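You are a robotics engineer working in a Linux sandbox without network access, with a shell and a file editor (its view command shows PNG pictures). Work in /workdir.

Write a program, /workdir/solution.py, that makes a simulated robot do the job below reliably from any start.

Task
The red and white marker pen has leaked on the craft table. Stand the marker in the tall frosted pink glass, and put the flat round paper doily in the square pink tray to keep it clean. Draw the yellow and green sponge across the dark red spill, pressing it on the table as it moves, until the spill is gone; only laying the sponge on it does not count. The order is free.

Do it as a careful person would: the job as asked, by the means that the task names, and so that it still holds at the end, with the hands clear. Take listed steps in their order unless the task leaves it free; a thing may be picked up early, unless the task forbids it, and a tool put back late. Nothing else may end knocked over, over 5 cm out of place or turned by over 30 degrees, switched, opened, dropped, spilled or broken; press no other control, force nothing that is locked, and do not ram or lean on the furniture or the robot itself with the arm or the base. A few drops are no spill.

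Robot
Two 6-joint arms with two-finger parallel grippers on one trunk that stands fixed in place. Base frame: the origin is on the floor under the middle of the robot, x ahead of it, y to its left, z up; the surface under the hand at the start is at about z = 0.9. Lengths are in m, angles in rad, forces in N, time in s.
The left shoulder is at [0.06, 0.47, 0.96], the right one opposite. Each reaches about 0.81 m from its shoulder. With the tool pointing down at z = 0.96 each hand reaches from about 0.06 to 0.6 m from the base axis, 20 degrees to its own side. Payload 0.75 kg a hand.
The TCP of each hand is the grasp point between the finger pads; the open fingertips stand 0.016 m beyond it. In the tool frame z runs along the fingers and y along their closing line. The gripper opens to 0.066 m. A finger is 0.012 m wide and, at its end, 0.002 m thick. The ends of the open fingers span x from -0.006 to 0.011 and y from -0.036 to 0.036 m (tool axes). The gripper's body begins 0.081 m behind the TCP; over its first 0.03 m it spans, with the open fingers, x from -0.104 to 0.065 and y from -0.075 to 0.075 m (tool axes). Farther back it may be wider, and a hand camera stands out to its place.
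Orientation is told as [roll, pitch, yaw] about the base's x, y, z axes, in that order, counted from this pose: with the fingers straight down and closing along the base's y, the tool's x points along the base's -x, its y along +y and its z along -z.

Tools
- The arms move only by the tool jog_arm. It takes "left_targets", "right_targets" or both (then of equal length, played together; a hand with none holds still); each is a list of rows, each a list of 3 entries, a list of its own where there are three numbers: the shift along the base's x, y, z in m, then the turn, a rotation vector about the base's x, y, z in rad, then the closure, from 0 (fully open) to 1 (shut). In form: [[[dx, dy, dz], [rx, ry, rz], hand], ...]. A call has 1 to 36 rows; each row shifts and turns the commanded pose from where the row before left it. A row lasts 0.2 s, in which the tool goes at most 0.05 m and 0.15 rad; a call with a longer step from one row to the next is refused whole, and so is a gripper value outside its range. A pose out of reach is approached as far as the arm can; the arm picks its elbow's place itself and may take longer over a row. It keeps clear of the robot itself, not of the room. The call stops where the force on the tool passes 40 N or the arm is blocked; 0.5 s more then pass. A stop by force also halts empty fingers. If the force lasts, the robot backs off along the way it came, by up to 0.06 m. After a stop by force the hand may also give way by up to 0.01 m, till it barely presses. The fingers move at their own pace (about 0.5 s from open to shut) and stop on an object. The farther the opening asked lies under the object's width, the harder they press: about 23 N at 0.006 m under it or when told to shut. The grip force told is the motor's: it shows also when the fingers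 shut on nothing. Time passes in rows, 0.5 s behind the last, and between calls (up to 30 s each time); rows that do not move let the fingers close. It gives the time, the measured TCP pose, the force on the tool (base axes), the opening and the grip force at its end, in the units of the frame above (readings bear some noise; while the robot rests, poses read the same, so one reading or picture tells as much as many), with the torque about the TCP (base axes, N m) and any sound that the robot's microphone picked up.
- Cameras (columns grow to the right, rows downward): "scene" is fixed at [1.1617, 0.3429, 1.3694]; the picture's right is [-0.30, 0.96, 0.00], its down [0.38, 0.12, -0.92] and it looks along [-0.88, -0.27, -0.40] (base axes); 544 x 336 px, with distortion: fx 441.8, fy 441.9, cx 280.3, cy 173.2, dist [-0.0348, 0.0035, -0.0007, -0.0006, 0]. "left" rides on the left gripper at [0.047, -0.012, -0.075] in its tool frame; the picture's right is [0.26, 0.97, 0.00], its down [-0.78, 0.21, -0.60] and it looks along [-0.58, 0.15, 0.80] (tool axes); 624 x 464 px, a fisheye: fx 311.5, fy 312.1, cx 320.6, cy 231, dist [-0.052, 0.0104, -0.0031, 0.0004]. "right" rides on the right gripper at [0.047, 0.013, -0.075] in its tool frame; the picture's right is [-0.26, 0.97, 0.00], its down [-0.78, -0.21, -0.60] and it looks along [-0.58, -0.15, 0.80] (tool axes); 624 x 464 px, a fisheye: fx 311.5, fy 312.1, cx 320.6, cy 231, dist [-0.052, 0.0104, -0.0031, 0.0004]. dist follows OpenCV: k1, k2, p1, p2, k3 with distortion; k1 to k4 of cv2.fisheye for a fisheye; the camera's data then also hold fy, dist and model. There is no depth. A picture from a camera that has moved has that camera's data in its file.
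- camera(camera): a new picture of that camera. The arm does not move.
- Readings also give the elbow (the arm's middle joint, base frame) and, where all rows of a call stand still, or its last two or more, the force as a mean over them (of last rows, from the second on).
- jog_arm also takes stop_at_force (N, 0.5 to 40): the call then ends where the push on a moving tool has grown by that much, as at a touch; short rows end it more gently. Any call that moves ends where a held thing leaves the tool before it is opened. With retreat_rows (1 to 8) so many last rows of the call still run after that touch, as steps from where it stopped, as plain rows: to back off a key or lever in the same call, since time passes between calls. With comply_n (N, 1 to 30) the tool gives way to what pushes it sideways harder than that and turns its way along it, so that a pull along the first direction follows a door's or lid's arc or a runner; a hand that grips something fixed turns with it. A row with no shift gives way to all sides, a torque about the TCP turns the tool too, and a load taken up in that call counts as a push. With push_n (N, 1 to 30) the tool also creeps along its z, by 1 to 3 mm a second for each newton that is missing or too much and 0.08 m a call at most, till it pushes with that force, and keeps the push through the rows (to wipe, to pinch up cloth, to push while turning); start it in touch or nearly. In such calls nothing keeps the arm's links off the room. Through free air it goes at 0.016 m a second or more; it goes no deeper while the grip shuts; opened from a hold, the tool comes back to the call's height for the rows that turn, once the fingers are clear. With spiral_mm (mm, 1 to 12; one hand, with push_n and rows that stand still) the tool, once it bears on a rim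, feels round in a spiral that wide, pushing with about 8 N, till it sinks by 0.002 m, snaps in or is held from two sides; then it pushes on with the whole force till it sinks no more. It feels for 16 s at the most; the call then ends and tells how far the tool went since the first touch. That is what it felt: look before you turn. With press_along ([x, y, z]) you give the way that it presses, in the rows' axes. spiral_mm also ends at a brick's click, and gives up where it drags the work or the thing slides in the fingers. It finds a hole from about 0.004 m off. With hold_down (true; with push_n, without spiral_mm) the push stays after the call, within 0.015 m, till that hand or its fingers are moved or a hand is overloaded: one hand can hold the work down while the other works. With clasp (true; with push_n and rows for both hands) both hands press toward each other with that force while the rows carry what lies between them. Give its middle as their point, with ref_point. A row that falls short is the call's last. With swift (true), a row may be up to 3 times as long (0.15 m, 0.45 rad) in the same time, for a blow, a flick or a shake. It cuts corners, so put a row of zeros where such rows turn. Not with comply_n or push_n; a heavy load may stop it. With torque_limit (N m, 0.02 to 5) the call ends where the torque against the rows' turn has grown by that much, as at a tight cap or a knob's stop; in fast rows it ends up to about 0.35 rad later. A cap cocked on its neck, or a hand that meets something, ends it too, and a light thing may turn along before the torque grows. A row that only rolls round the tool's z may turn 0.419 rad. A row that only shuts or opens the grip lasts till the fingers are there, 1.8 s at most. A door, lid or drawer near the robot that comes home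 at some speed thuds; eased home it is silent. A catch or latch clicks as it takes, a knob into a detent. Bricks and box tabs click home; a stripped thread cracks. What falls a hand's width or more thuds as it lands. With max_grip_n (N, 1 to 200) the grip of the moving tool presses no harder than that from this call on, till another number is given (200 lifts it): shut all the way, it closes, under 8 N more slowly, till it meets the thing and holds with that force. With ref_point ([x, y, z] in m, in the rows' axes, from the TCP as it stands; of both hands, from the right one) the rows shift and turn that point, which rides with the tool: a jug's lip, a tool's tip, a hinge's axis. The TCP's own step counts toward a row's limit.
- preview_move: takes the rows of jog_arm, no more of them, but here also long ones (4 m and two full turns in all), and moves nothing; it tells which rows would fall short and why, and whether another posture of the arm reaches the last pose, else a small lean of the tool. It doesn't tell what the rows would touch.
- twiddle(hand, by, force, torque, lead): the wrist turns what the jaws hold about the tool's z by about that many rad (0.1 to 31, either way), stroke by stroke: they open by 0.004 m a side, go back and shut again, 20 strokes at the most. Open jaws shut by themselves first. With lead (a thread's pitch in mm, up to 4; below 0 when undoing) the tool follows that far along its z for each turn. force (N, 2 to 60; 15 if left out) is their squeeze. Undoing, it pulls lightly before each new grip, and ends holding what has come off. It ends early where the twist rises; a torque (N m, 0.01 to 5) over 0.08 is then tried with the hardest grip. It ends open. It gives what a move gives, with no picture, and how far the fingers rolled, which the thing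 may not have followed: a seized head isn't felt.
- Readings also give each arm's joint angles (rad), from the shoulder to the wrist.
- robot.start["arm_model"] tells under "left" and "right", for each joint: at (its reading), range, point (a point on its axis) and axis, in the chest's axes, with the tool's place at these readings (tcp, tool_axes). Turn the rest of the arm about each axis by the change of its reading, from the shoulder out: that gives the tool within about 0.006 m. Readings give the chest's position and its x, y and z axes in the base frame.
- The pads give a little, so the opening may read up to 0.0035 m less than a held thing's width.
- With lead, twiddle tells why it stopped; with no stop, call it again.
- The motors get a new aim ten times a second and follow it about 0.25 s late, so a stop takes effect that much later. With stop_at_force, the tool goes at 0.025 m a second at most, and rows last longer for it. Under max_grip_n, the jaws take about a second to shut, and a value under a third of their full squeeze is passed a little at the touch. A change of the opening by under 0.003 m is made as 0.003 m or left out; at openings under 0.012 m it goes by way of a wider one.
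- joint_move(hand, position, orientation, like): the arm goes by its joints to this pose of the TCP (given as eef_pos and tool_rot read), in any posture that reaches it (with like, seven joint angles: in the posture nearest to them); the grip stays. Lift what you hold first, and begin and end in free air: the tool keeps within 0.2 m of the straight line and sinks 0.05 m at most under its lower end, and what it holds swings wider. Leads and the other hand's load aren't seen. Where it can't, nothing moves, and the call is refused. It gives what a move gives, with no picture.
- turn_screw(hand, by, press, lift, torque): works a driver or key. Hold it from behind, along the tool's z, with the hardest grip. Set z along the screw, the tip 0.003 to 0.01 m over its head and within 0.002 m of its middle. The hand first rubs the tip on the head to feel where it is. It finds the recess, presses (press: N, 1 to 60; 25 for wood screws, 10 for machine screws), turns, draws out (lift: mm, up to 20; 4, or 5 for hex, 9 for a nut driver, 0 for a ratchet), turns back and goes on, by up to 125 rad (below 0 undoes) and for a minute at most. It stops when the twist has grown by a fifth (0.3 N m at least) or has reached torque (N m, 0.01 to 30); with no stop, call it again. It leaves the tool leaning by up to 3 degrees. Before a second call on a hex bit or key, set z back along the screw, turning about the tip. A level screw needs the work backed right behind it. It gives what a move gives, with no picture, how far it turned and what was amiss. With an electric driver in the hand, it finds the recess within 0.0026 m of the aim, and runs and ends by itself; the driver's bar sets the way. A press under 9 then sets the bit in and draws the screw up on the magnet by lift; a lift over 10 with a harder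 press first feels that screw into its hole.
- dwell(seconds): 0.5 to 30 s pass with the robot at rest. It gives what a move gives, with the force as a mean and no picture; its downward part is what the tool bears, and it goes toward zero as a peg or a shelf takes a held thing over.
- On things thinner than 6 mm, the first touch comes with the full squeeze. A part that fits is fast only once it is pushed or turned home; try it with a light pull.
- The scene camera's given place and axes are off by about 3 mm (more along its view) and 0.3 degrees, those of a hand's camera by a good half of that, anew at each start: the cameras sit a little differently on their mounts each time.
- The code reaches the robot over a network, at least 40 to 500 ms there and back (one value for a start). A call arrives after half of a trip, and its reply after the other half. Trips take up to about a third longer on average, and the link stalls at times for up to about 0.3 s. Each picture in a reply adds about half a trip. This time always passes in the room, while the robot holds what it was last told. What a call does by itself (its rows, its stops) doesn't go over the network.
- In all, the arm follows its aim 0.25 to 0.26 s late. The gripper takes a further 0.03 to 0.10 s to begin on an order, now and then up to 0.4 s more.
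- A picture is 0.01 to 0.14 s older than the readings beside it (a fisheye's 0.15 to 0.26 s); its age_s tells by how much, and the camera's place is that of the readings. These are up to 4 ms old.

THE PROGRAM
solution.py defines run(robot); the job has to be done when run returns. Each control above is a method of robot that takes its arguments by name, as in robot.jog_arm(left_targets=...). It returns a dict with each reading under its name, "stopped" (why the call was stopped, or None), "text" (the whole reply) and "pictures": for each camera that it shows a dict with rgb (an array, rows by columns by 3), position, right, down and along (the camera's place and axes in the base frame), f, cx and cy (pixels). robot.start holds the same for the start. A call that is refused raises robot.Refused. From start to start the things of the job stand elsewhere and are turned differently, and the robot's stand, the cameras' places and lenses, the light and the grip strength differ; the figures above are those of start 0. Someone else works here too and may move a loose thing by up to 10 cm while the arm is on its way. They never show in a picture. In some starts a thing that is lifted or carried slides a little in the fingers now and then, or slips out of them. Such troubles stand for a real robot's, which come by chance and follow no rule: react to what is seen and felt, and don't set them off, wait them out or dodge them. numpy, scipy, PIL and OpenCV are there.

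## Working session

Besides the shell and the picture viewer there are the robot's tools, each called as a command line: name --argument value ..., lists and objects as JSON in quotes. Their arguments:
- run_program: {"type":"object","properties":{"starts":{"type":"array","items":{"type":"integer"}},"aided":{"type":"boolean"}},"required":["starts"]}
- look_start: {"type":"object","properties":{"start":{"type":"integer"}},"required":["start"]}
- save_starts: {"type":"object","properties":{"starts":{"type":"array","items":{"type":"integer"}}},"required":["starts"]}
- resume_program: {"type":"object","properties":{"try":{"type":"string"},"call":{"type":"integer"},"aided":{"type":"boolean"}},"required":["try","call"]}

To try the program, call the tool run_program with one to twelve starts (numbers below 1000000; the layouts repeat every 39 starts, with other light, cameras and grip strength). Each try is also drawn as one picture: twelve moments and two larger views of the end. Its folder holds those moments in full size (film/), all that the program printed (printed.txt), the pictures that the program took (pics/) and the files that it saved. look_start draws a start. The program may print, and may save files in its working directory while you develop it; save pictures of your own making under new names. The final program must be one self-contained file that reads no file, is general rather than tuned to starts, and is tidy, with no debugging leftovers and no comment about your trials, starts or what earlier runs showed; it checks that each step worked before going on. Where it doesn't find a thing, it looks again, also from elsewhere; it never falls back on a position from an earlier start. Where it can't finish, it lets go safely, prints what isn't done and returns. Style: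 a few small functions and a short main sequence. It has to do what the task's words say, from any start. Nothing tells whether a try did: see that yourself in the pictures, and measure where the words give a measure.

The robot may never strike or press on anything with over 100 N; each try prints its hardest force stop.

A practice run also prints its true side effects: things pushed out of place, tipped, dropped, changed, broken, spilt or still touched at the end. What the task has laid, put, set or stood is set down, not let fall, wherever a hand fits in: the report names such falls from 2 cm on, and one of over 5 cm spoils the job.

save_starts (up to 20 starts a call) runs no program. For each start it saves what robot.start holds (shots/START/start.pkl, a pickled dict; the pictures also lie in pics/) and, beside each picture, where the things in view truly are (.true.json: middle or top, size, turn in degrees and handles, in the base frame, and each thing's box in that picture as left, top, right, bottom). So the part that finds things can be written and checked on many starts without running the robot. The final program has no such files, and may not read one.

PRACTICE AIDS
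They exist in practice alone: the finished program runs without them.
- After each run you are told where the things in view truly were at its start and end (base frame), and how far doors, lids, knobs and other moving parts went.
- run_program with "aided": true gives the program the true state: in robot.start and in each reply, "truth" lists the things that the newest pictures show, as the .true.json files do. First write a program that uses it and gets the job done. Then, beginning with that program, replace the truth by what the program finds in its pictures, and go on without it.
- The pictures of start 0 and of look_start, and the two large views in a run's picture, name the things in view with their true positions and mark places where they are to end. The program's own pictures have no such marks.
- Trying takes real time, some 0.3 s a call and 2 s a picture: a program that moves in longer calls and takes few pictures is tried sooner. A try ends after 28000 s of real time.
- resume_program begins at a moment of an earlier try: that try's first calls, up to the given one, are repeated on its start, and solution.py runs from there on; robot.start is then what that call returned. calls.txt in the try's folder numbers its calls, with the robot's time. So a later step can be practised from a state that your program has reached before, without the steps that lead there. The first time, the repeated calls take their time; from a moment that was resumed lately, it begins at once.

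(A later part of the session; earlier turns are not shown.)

View /workdir/pics/ov0.png

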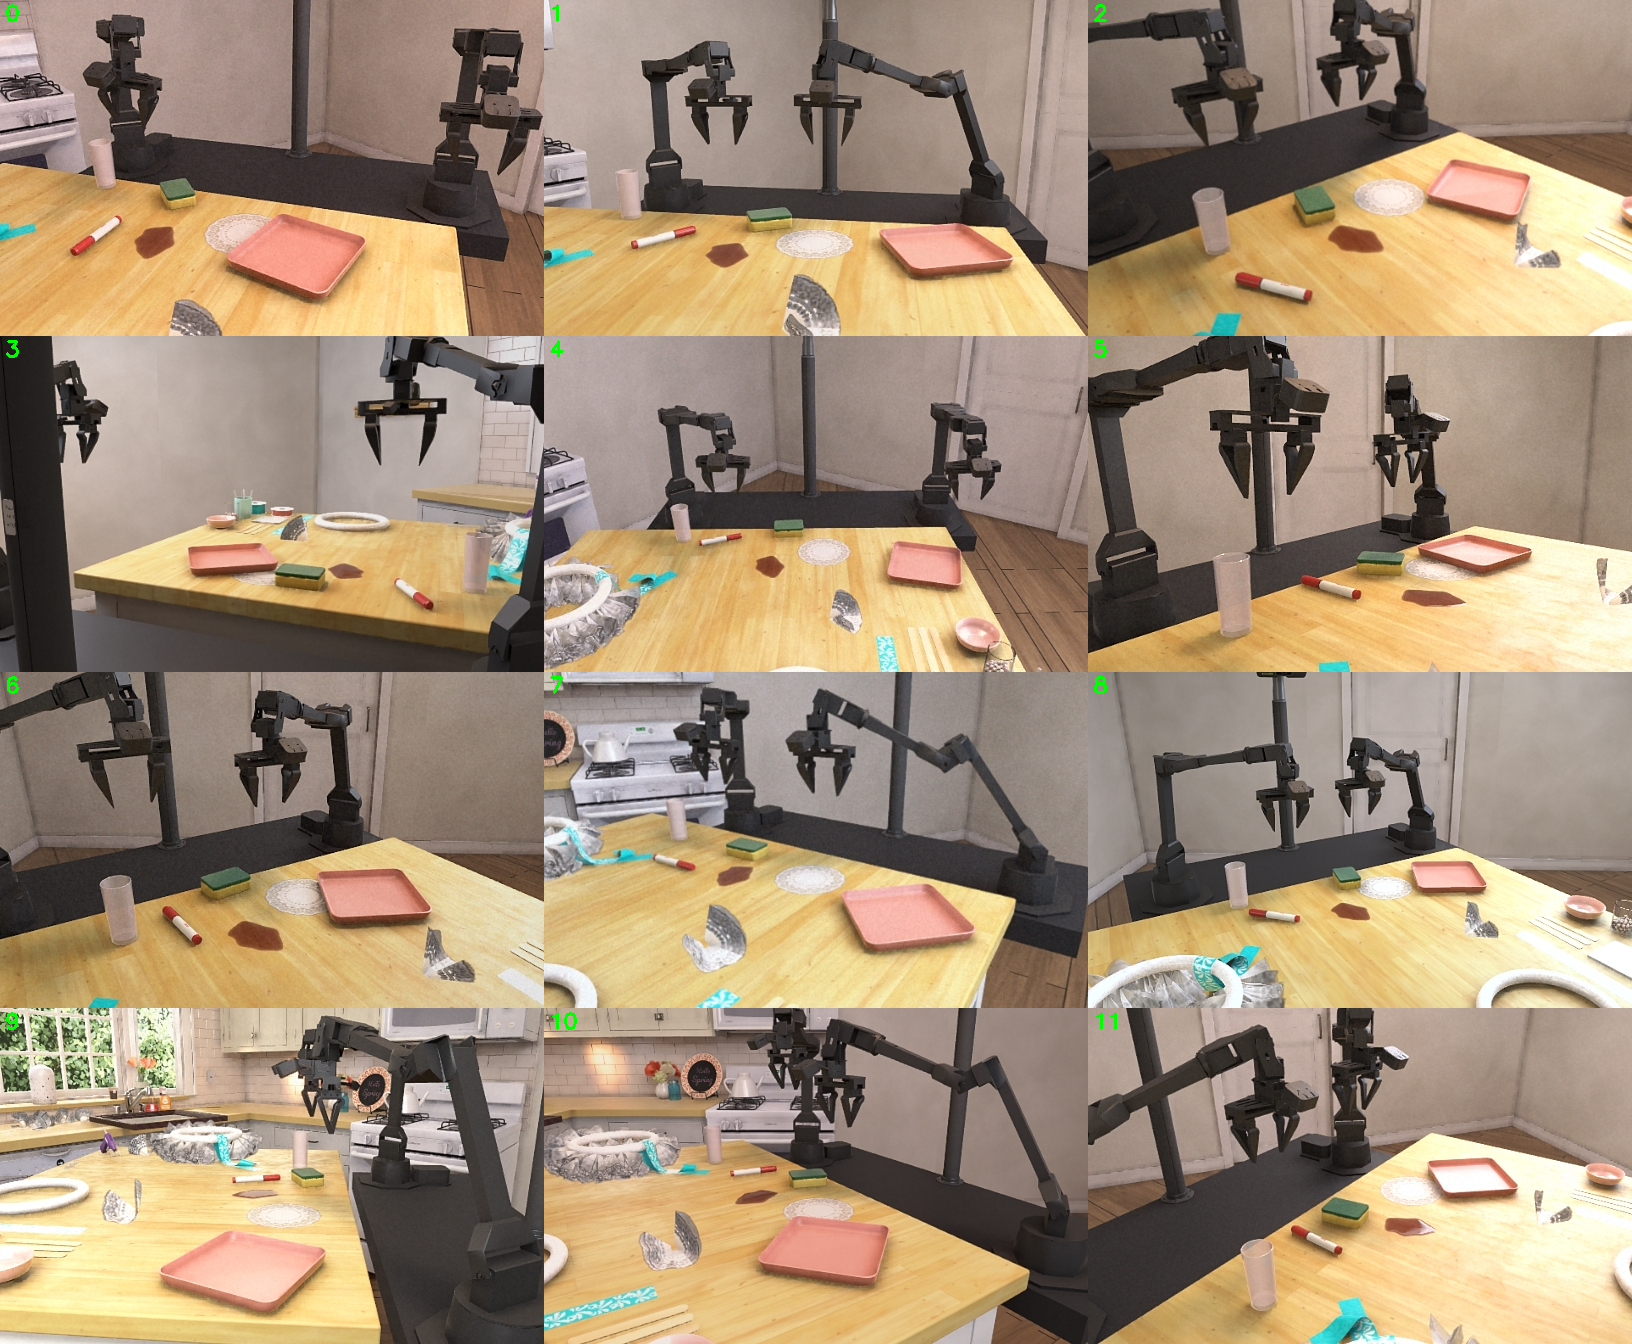

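View /workdir/pics/ov12.png

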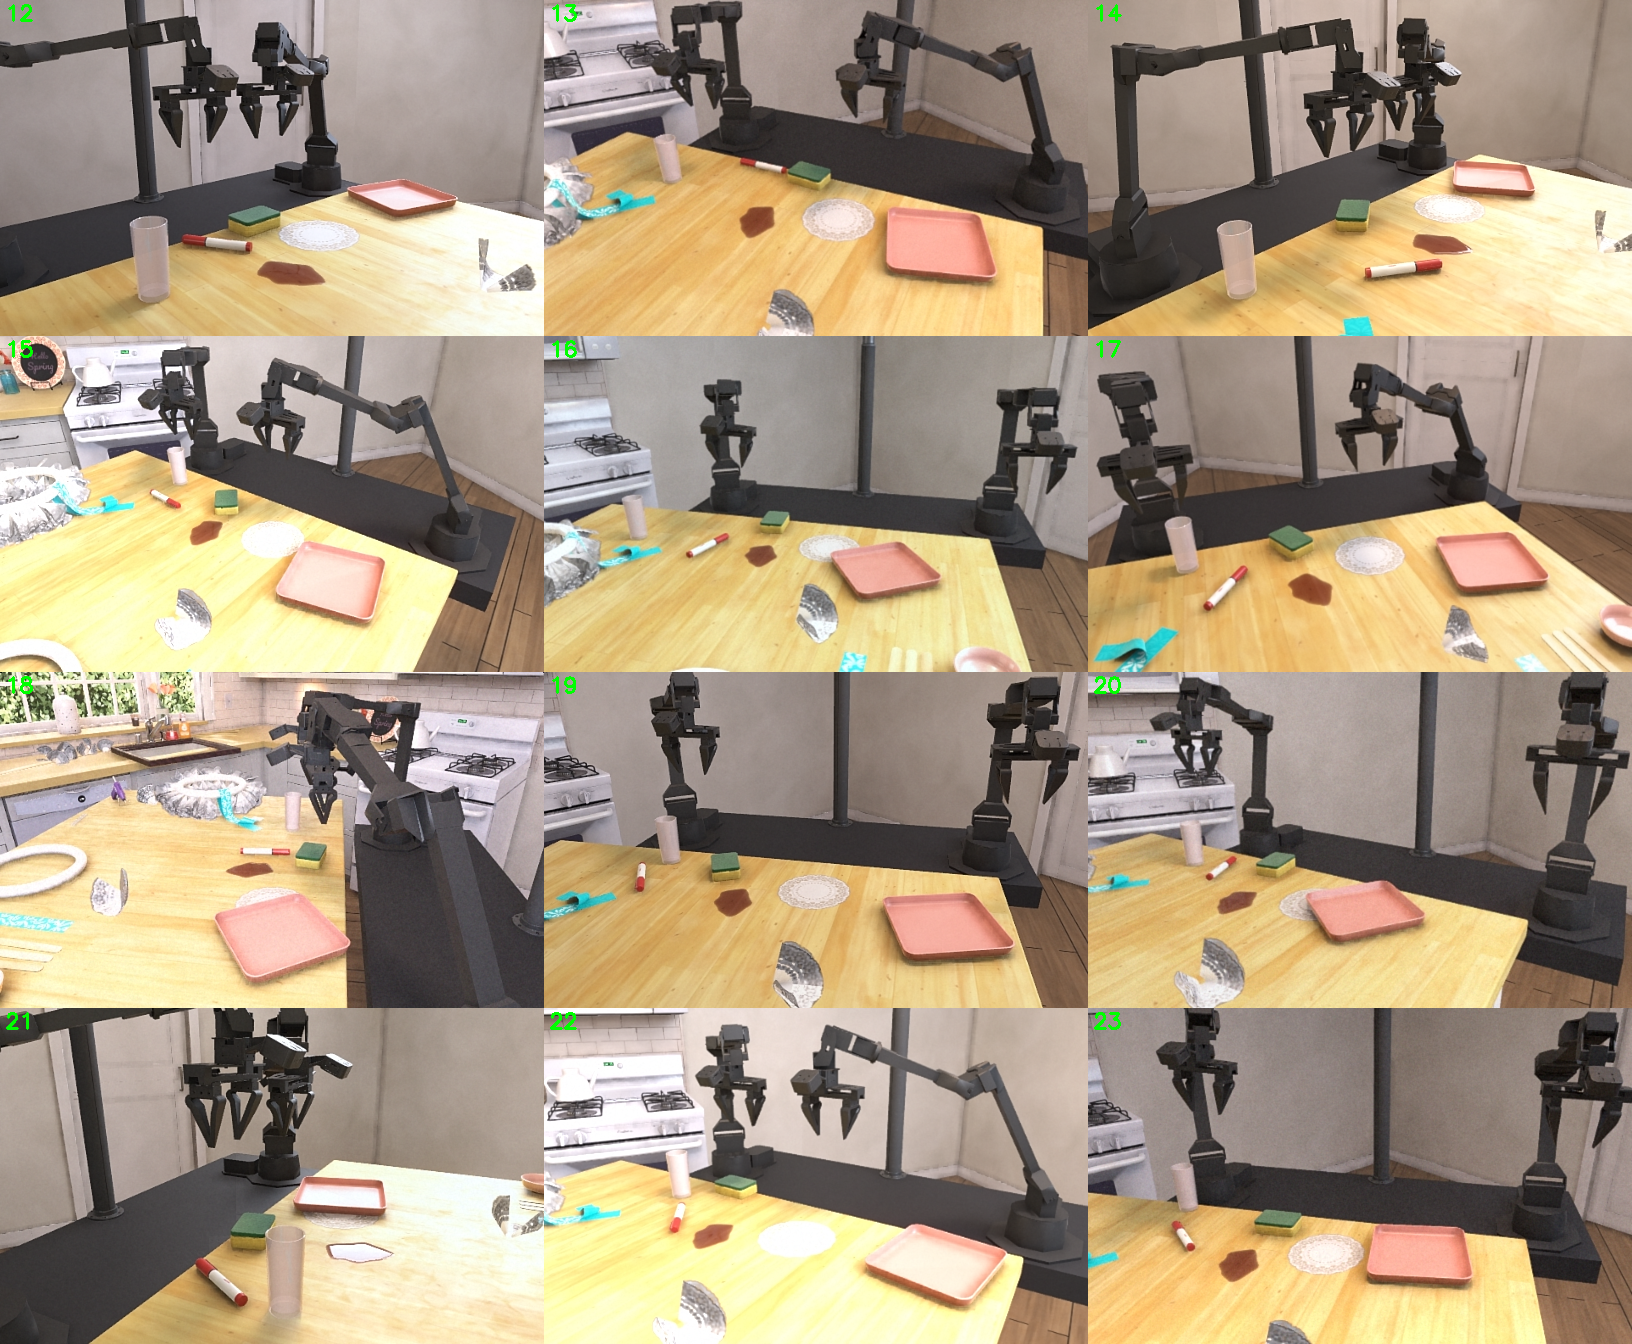

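View /workdir/pics/ov24.png

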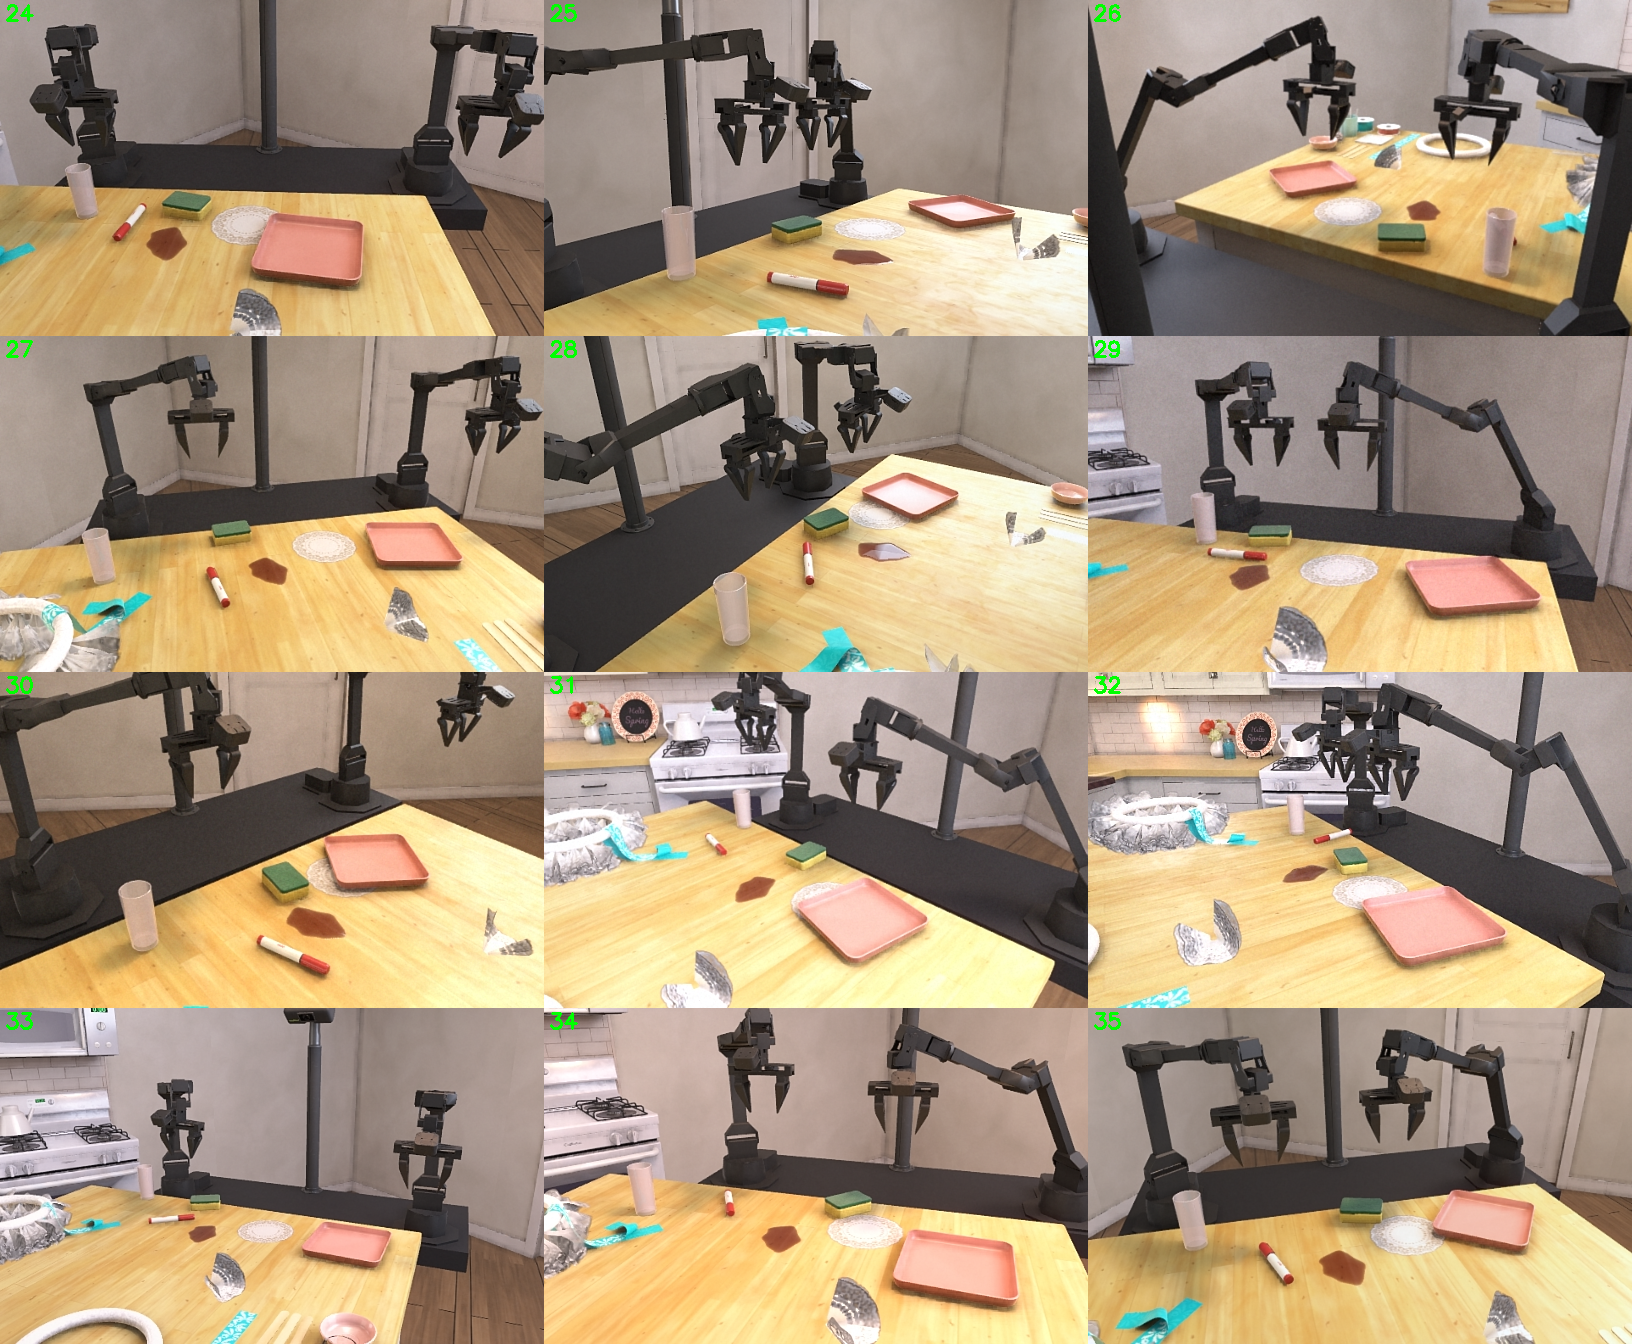

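```bash
cd /workdir; cat > dev.py <<'E'
import json,pickle,numpy as np,cv2
def load(s): return pickle.load(open(f'/workdir/shots/{s}/start.pkl','rb'))
def truth(s):
    th={}
    for c in ['left','right','scene']:
        for t in json.load(open(f'/workdir/shots/{s}/pics/000_{c}.true.json'))['things']: th[t['name']]=t
    return th
def project(p,P):
    P=np.asarray(P,float); R=np.array([p['right'],p['down'],p['along']]); q=(P-p['position'])@R.T
    k=p['dist']
    if p['model']=='fisheye':
        r=np.hypot(q[...,0],q[...,1])+1e-12; t=np.arctan2(r,q[...,2]); td=t*(1+k[0]*t**2+k[1]*t**4+k[2]*t**6+k[3]*t**8)
        x=q[...,0]/r*td;y=q[...,1]/r*td
    else:
        z=np.maximum(q[...,2],1e-3);a=q[...,0]/z;b=q[...,1]/z;r2=np.minimum(a*a+b*b,2);g=1+k[0]*r2+k[1]*r2**2+k[4]*r2**3
        x=a*g+2*k[2]*a*b+k[3]*(r2+2*a*a);y=b*g+k[2]*(r2+2*b*b)+2*k[3]*a*b
    return np.stack([p['f']*x+p['cx'],p['fy']*y+p['cy']],-1)
def top(p,z=0.9,x0=0.15,x1=0.75,y0=-0.62,y1=0.62,res=0.002):
    X,Y=np.meshgrid(np.arange(x1,x0,-res),np.arange(y1,y0,-res),indexing='ij')
    uv=project(p,np.stack([X,Y,X*0+z],-1)).astype(np.float32)
    return cv2.remap(np.ascontiguousarray(p['rgb']),uv[...,0],uv[...,1],cv2.INTER_LINEAR)
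def sheet(ims,n,path,labels=None,rgb=True):
    ims=[np.ascontiguousarray(i[...,::-1] if rgb else i).copy() for i in ims]
    if labels is not None:
        for i,l in zip(ims,labels): cv2.putText(i,str(l),(5,20),0,0.6,(0,255,0),2)
    while len(ims)%n: ims.append(np.zeros_like(ims[0]))
    cv2.imwrite(path,np.vstack([np.hstack(ims[i:i+n]) for i in range(0,len(ims),n)]))
E
python3 -c "
from dev import *
S=[0,3,9,11,18,21,22,26,30,31,33,36]
sheet([top(load(s)['pictures']['scene']) for s in S],3,'pics/a.png',S)
S=[1,3,11,18,21,22]
sheet([load(s)['pictures'][c]['rgb'] for c in ['left','right'] for s in S ],3,'pics/b.png',S+S)
for s in [0,1,2,3,4,5,6]: print(truth(s)['sponge'],truth(s)['marker pen']['size'],truth(s)['frosted glass']['size'],truth(s)['doily tray']['size'])
"
```

```text
{'name': 'sponge', 'centre': [0.337, -0.153, 0.916], 'corners': [[0.324, -0.205, 0.903], [0.39, -0.145, 0.917], [0.35, -0.101, 0.903], [0.284, -0.161, 0.903]], 'top_z': 0.932, 'box': [159, 178, 196, 210]} [0.135, 0.02, 0.018] [0.052, 0.051, 0.115] [0.2, 0.2, 0.022]
{'name': 'sponge', 'centre': [0.343, -0.069, 0.916], 'corners': [[0.337, -0.123, 0.917], [0.39, -0.095, 0.903], [0.349, -0.016, 0.903], [0.296, -0.043, 0.903]], 'top_z': 0.932, 'box': [202, 207, 248, 233]} [0.135, 0.02, 0.018] [0.052, 0.051, 0.115] [0.2, 0.2, 0.022]
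{'name': 'sponge', 'centre': [0.377, -0.113, 0.916], 'corners': [[0.412, -0.154, 0.903], [0.428, -0.096, 0.903], [0.342, -0.072, 0.929], [0.326, -0.13, 0.903]], 'top_z': 0.932, 'box': [206, 186, 248, 224]} [0.135, 0.02, 0.018] [0.052, 0.051, 0.115] [0.2, 0.2, 0.022]
{'name': 'sponge', 'centre': [0.337, -0.089, 0.917], 'corners': [[0.309, -0.135, 0.929], [0.369, -0.132, 0.929], [0.365, -0.043, 0.918], [0.305, -0.045, 0.93]], 'top_z': 0.933, 'box': [274, 227, 325, 255]} [0.135, 0.02, 0.018] [0.052, 0.051, 0.115] [0.2, 0.2, 0.022]
{'name': 'sponge', 'centre': [0.26, -0.063, 0.916], 'corners': [[0.233, -0.11, 0.903], [0.293, -0.106, 0.903], [0.287, -0.016, 0.917], [0.227, -0.02, 0.903]], 'top_z': 0.932, 'box': [230, 183, 260, 202]} [0.135, 0.02, 0.018] [0.052, 0.051, 0.115] [0.2, 0.2, 0.022]
{'name': 'sponge', 'centre': [0.293, -0.051, 0.916], 'corners': [[0.271, -0.1, 0.917], [0.347, -0.053, 0.903], [0.315, -0.002, 0.917], [0.239, -0.049, 0.929]], 'top_z': 0.932, 'box': [268, 215, 317, 240]} [0.135, 0.02, 0.018] [0.052, 0.051, 0.115] [0.2, 0.2, 0.022]
{'name': 'sponge', 'centre': [0.269, -0.028, 0.916], 'corners': [[0.243, -0.075, 0.903], [0.303, -0.07, 0.917], [0.295, 0.019, 0.929], [0.235, 0.014, 0.903]], 'top_z': 0.932, 'box': [200, 195, 251, 228]} [0.135, 0.02, 0.018] [0.052, 0.051, 0.115] [0.2, 0.2, 0.022]
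```

View /workdir/pics/a.png

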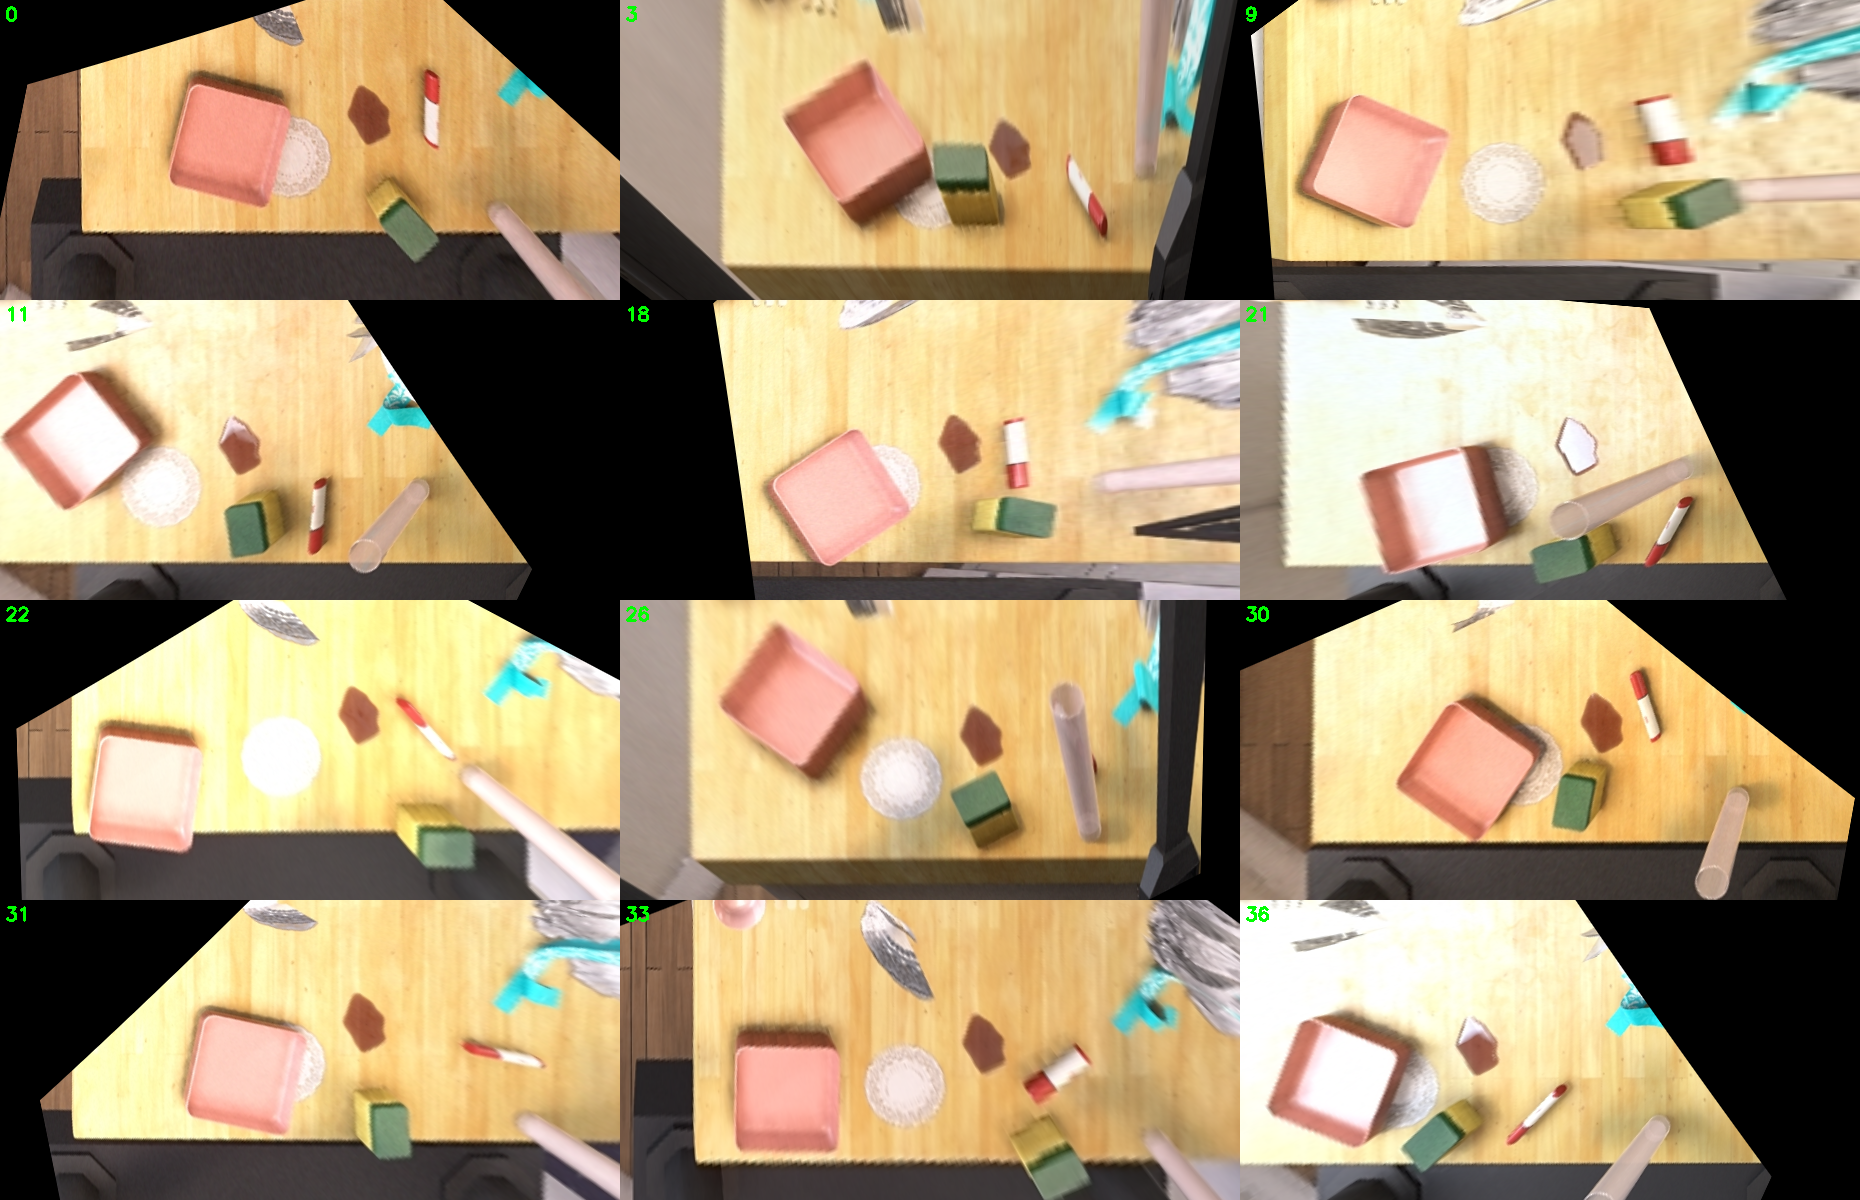

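View /workdir/pics/b.png

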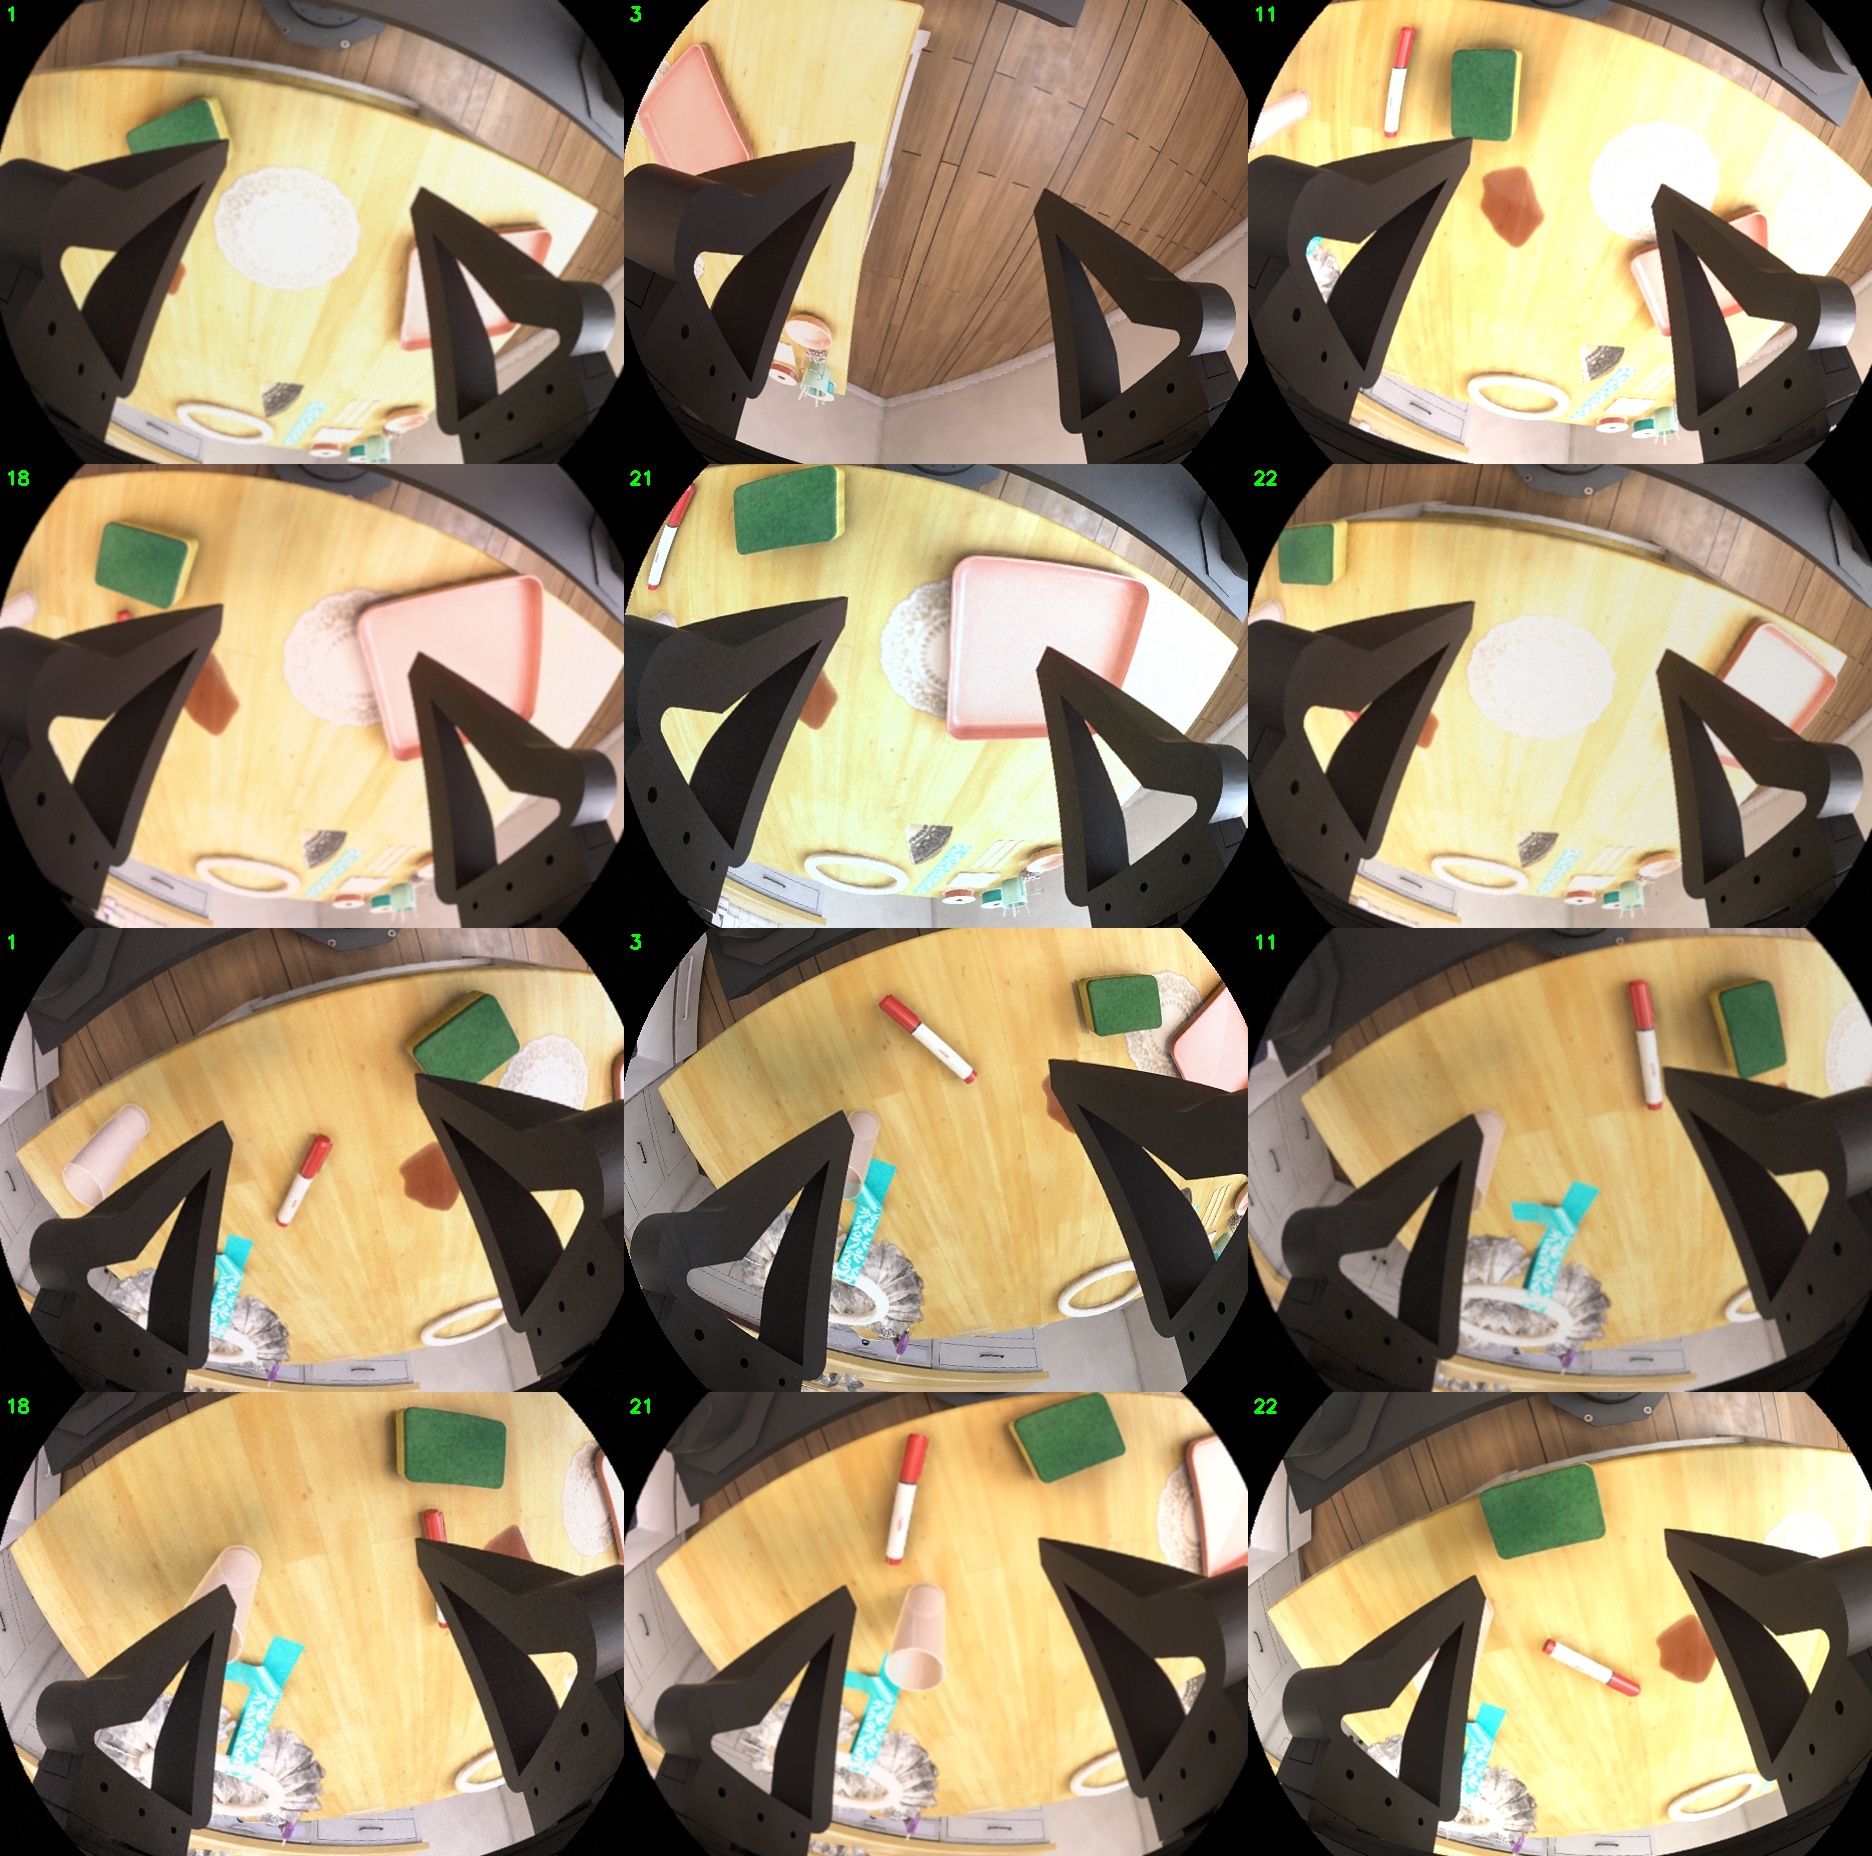

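```bash
cd /workdir; cat > xlib.py <<'E'
import numpy as np, cv2, time
from scipy.spatial.transform import Rotation as Rot
np.set_printoptions(precision=4,suppress=True,linewidth=200)
R0=np.diag([-1.,1,-1])
def rv(v): return Rot.from_rotvec(v).as_matrix()
def frame(yaw,lean=0.):
    return rv([0,0,yaw])@rv([0,-lean,0])@R0
class B:
    def __init__(s,robot):
        s.r=robot; s.last=robot.start; s.g={h:float(np.clip(1-robot.start[h+'_grip_width']/0.066,0,1)) for h in('left','right')}; s.th={}
        for h in s.g:
            if s.g[h]<0.03: s.g[h]=0.
            if robot.start[h+'_finger_force']>1: s.g[h]=1.
        s.note(robot.start)
    def note(s,r):
        for t in r.get('truth',[]) or []: s.th[t['name']]=t
        if 'left_eef_pos' in r: s.last=r
        return r
    def pose(s,h): return np.array(s.last[h+'_eef_pos']),Rot.from_euler('xyz',s.last[h+'_tool_rot']).as_matrix()@R0
    def show(s,h,tag=''):
        l=s.last; print(f"{tag:10s} t={l['time_s']:.1f}",l[h+'_eef_pos'],l[h+'_tool_rot'],'F',l[h+'_contact_force'],'w',l[h+'_grip_width'],l[h+'_finger_force'],l['stopped'] or '')
    def jog(s,h,rows,tag='',**k):
        rows=[[list(map(float,a)),list(map(float,b)),float(c)] for a,b,c in rows]
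        r=s.note(s.r.jog_arm(**{h+'_targets':rows},**k)); s.g[h]=rows[-1][2]; s.show(h,tag); return r
    def shift(s,h,d,w=(0,0,0),step=0.04,turn=0.13,hold=0,tag='shift',**k):
        n=int(max(1,np.ceil(np.linalg.norm(d)/step),np.ceil(np.linalg.norm(w)/turn)))
        rows=[[np.array(d)/n,np.array(w)/n,s.g[h]]]*n+[[[0,0,0],[0,0,0],s.g[h]]]*hold
        while rows:
            r=s.jog(h,rows[:36],tag,**k); rows=rows[36:]
            if r['stopped']: break
        return r
    def to(s,h,p,R=None,tag='to',**k):
        p0,R1=s.pose(h); R=R1 if R is None else R
        return s.shift(h,np.array(p)-p0,Rot.from_matrix(R@R1.T).as_rotvec(),tag=tag,**k)
    def grip(s,h,c,n=3,**k): return s.jog(h,[[[0,0,0],[0,0,0],c]]*n,'grip',**k)
    def cam(s,c): return s.note(s.r.camera(camera=c))['pictures'][c]
E
cat > x1.py <<'E'
def run(robot):
    b=B(robot); h='left'
    print(robot.start.keys())
    r=b.shift(h,[0,0,0]); print(r['text']); print(r.keys(), r['pictures'].keys())
    b.shift(h,[0,0,0]); b.shift(h,[0,0,0])
    d=np.array(b.th['flat paper doily']['centre']); 
    yaw=np.arctan2(d[1]-0.47,d[0]-0.06)
    R=frame(yaw,0.1)
    b.g[h]=0.4
    b.to(h,d+[0,0,0.10],R); b.to(h,d+[0,0,0.05],R); b.to(h,d+[0,0,0.04],R)
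    r=b.cam('left'); b.cam('scene')
    r=b.shift(h,[0,0,-0.04],step=0.004,stop_at_force=4); print(r['text'])
    r=b.shift(h,[0,0,0],hold=4,push_n=5); print(r['text'])
    b.cam('left')
    r=b.grip(h,1,5,push_n=5); print(r['text'])
    b.cam('left'); b.cam('scene'); print(b.th['flat paper doily'])
    b.shift(h,[0,0,0.08],step=0.02)
    b.cam('left'); b.cam('scene'); print(b.th['flat paper doily'])
    t=np.array(b.th['doily tray']['centre'])
    b.to(h,t+[0,0,0.08]); b.to(h,t+[0,0,0.03]); b.cam('left'); b.cam('scene'); print(b.th['flat paper doily'])
    b.grip(h,0.3); b.shift(h,[0,0,0.1]); b.cam('left'); b.cam('scene'); print(b.th['flat paper doily'])
E
cat xlib.py x1.py > solution.py
```

```text
(no output)
```

run_program --starts '[1]' --aided true

```text
start 1: the program ran to its end; ended at 21 s after 25 calls; force stops 0; side effects: none; picture: runs/003_start1/film.png
truly, at the start (base frame, m): marker pen middle [0.465, -0.261, 0.909], turned 141.0 degrees; pink tumbler top [0.329, -0.421, 0.909], turned 96.0 degrees; flat paper doily middle [0.43, 0.05, 0.9], its own corners [[0.479, 0.119, 0.9], [0.36, 0.099, 0.9], [0.381, -0.02, 0.9], [0.5, 0.001, 0.9]], 100% lying open; doily tray middle [0.451, 0.305, 0.911], turned -70.0 degrees; sponge middle [0.343, -0.069, 0.916]; frosted glass middle [0.329, -0.421, 0.958], turned 96.0 degrees
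truly, at the end (base frame, m): marker pen middle [0.465, -0.261, 0.909], turned 141.0 degrees; pink tumbler top [0.329, -0.421, 0.909], turned 96.0 degrees; flat paper doily middle [0.43, 0.05, 0.9], its own corners [[0.479, 0.119, 0.9], [0.36, 0.099, 0.9], [0.381, -0.02, 0.9], [0.5, 0.001, 0.9]], 100% lying open; doily tray middle [0.451, 0.305, 0.911], turned -70.0 degrees; sponge middle [0.343, -0.069, 0.916]; frosted glass middle [0.329, -0.421, 0.958], turned 96.0 degrees; pinched doily middle [0.762, 0.091, 0.917], its own corners [[0.734, 0.119, 0.951], [0.805, 0.122, 0.906], [0.815, 0.111, 0.913], [0.722, 0.121, 0.942]], 31% lying open; bead dish middle [0.84, 0.39, 0.917], turned 180.0 degrees; wooden craft stick middle [0.86, 0.304, 0.901], turned -178.0 degrees; wooden craft stick middle [0.86, 0.277, 0.901], turned 180.0 degrees
5.7] w 0.0 25.8 
time_s: 11.9
left_eef_pos: [0.4327, 0.047, 0.9176]
left_tool_rot: [0.004, -0.11, -0.852]
left_contact_force: [4.0, -3.6, 5.7]
left_mean force: [0.52, -0.02, 4.36]
left_torque: [0.27, 0.33, 0.01]
left_grip_width: 0.0
left_finger_force: 25.8
left_joint angles: [0.85, 0.723, 0.0, 0.946, -0.003, 1.365, -0.003]
left_elbow: [0.221, 0.2869, 1.1449]
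right_eef_pos: [0.2966, -0.1942, 1.0959]
right_tool_rot: [-0.01, 0.004, 0.0]
right_contact_force: [1.1, 0.7, 0.8]
right_mean force: [1.2, 0.69, 1.01]
right_torque: [-0.03, 0.09, 0.02]
right_grip_width: 0.066
right_finger_force: 0.1
right_joint angles: [0.864, 0.028, 0.0, 1.419, -0.005, 1.705, 0.862]
right_elbow: [0.1041, -0.4182, 1.2582]
left joints allow a turn about the tool's z of: [2.967, -2.967]
chest position: [0.0001, -0.0002, 0.96]
chest axes: [[1.0, 0.0, 0.0], [0.0, 1.0, 0.0], [0.0, 0.0, 1.0]]
{'name': 'flat paper doily', 'centre': [0.43, 0.05, 0.9], 'corners': [[0.381, -0.02, 0.9], [0.5, 0.001, 0.9], [0.479, 0.119, 0.9], [0.36, 0.099, 0.9]], 'top_z': 0.9, 'own_corners': [[0.479, 0.119, 0.9], [0.36, 0.099, 0.9], [0.381, -0.02, 0.9], [0.5, 0.001, 0.9]], 'lies_open': 1.0}
shift      t=13.7 [0.4319, 0.0473, 0.9919] [0.003, -0.106, -0.852] F [-21.1, 23.4, -8.7] w 0.0 25.7 
{'name': 'flat paper doily', 'centre': [0.43, 0.05, 0.9], 'corners': [[0.381, -0.02, 0.9], [0.5, 0.001, 0.9], [0.479, 0.119, 0.9], [0.36, 0.099, 0.9]], 'top_z': 0.9, 'own_corners': [[0.479, 0.119, 0.9], [0.36, 0.099, 0.9], [0.381, -0.02, 0.9], [0.5, 0.001, 0.9]], 'lies_open': 1.0}
to         t=16.2 [0.4521, 0.3027, 0.9844] [-0.014, -0.086, -0.852] F [17.8, -7.2, 3.4] w 0.0 25.8 
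to         t=17.2 [0.4497, 0.3062, 0.9538] [-0.002, -0.112, -0.852] F [5.1, -2.2, 5.4] w 0.0 25.9 
{'name': 'flat paper doily', 'centre': [0.43, 0.05, 0.9], 'corners': [[0.381, -0.02, 0.9], [0.5, 0.001, 0.9], [0.479, 0.119, 0.9], [0.36, 0.099, 0.9]], 'top_z': 0.9, 'own_corners': [[0.479, 0.119, 0.9], [0.36, 0.099, 0.9], [0.381, -0.02, 0.9], [0.5, 0.001, 0.9]], 'lies_open': 1.0}
grip       t=19.1 [0.4496, 0.3066, 0.9526] [-0.002, -0.11, -0.852] F [1.5, -1.4, 3.3] w 0.0459 0.1 
shift      t=20.4 [0.4517, 0.3049, 1.0357] [-0.021, -0.082, -0.855] F [-0.7, -0.3, -7.7] w 0.0459 0.1 
{'name': 'flat paper doily', 'centre': [0.43, 0.05, 0.9], 'corners': [[0.381, -0.02, 0.9], [0.5, 0.001, 0.9], [0.479, 0.119, 0.9], [0.36, 0.099, 0.9]], 'top_z': 0.9, 'own_corners': [[0.479, 0.119, 0.9], [0.36, 0.099, 0.9], [0.381, -0.02, 0.9], [0.5, 0.001, 0.9]], 'lies_open': 1.0}
```

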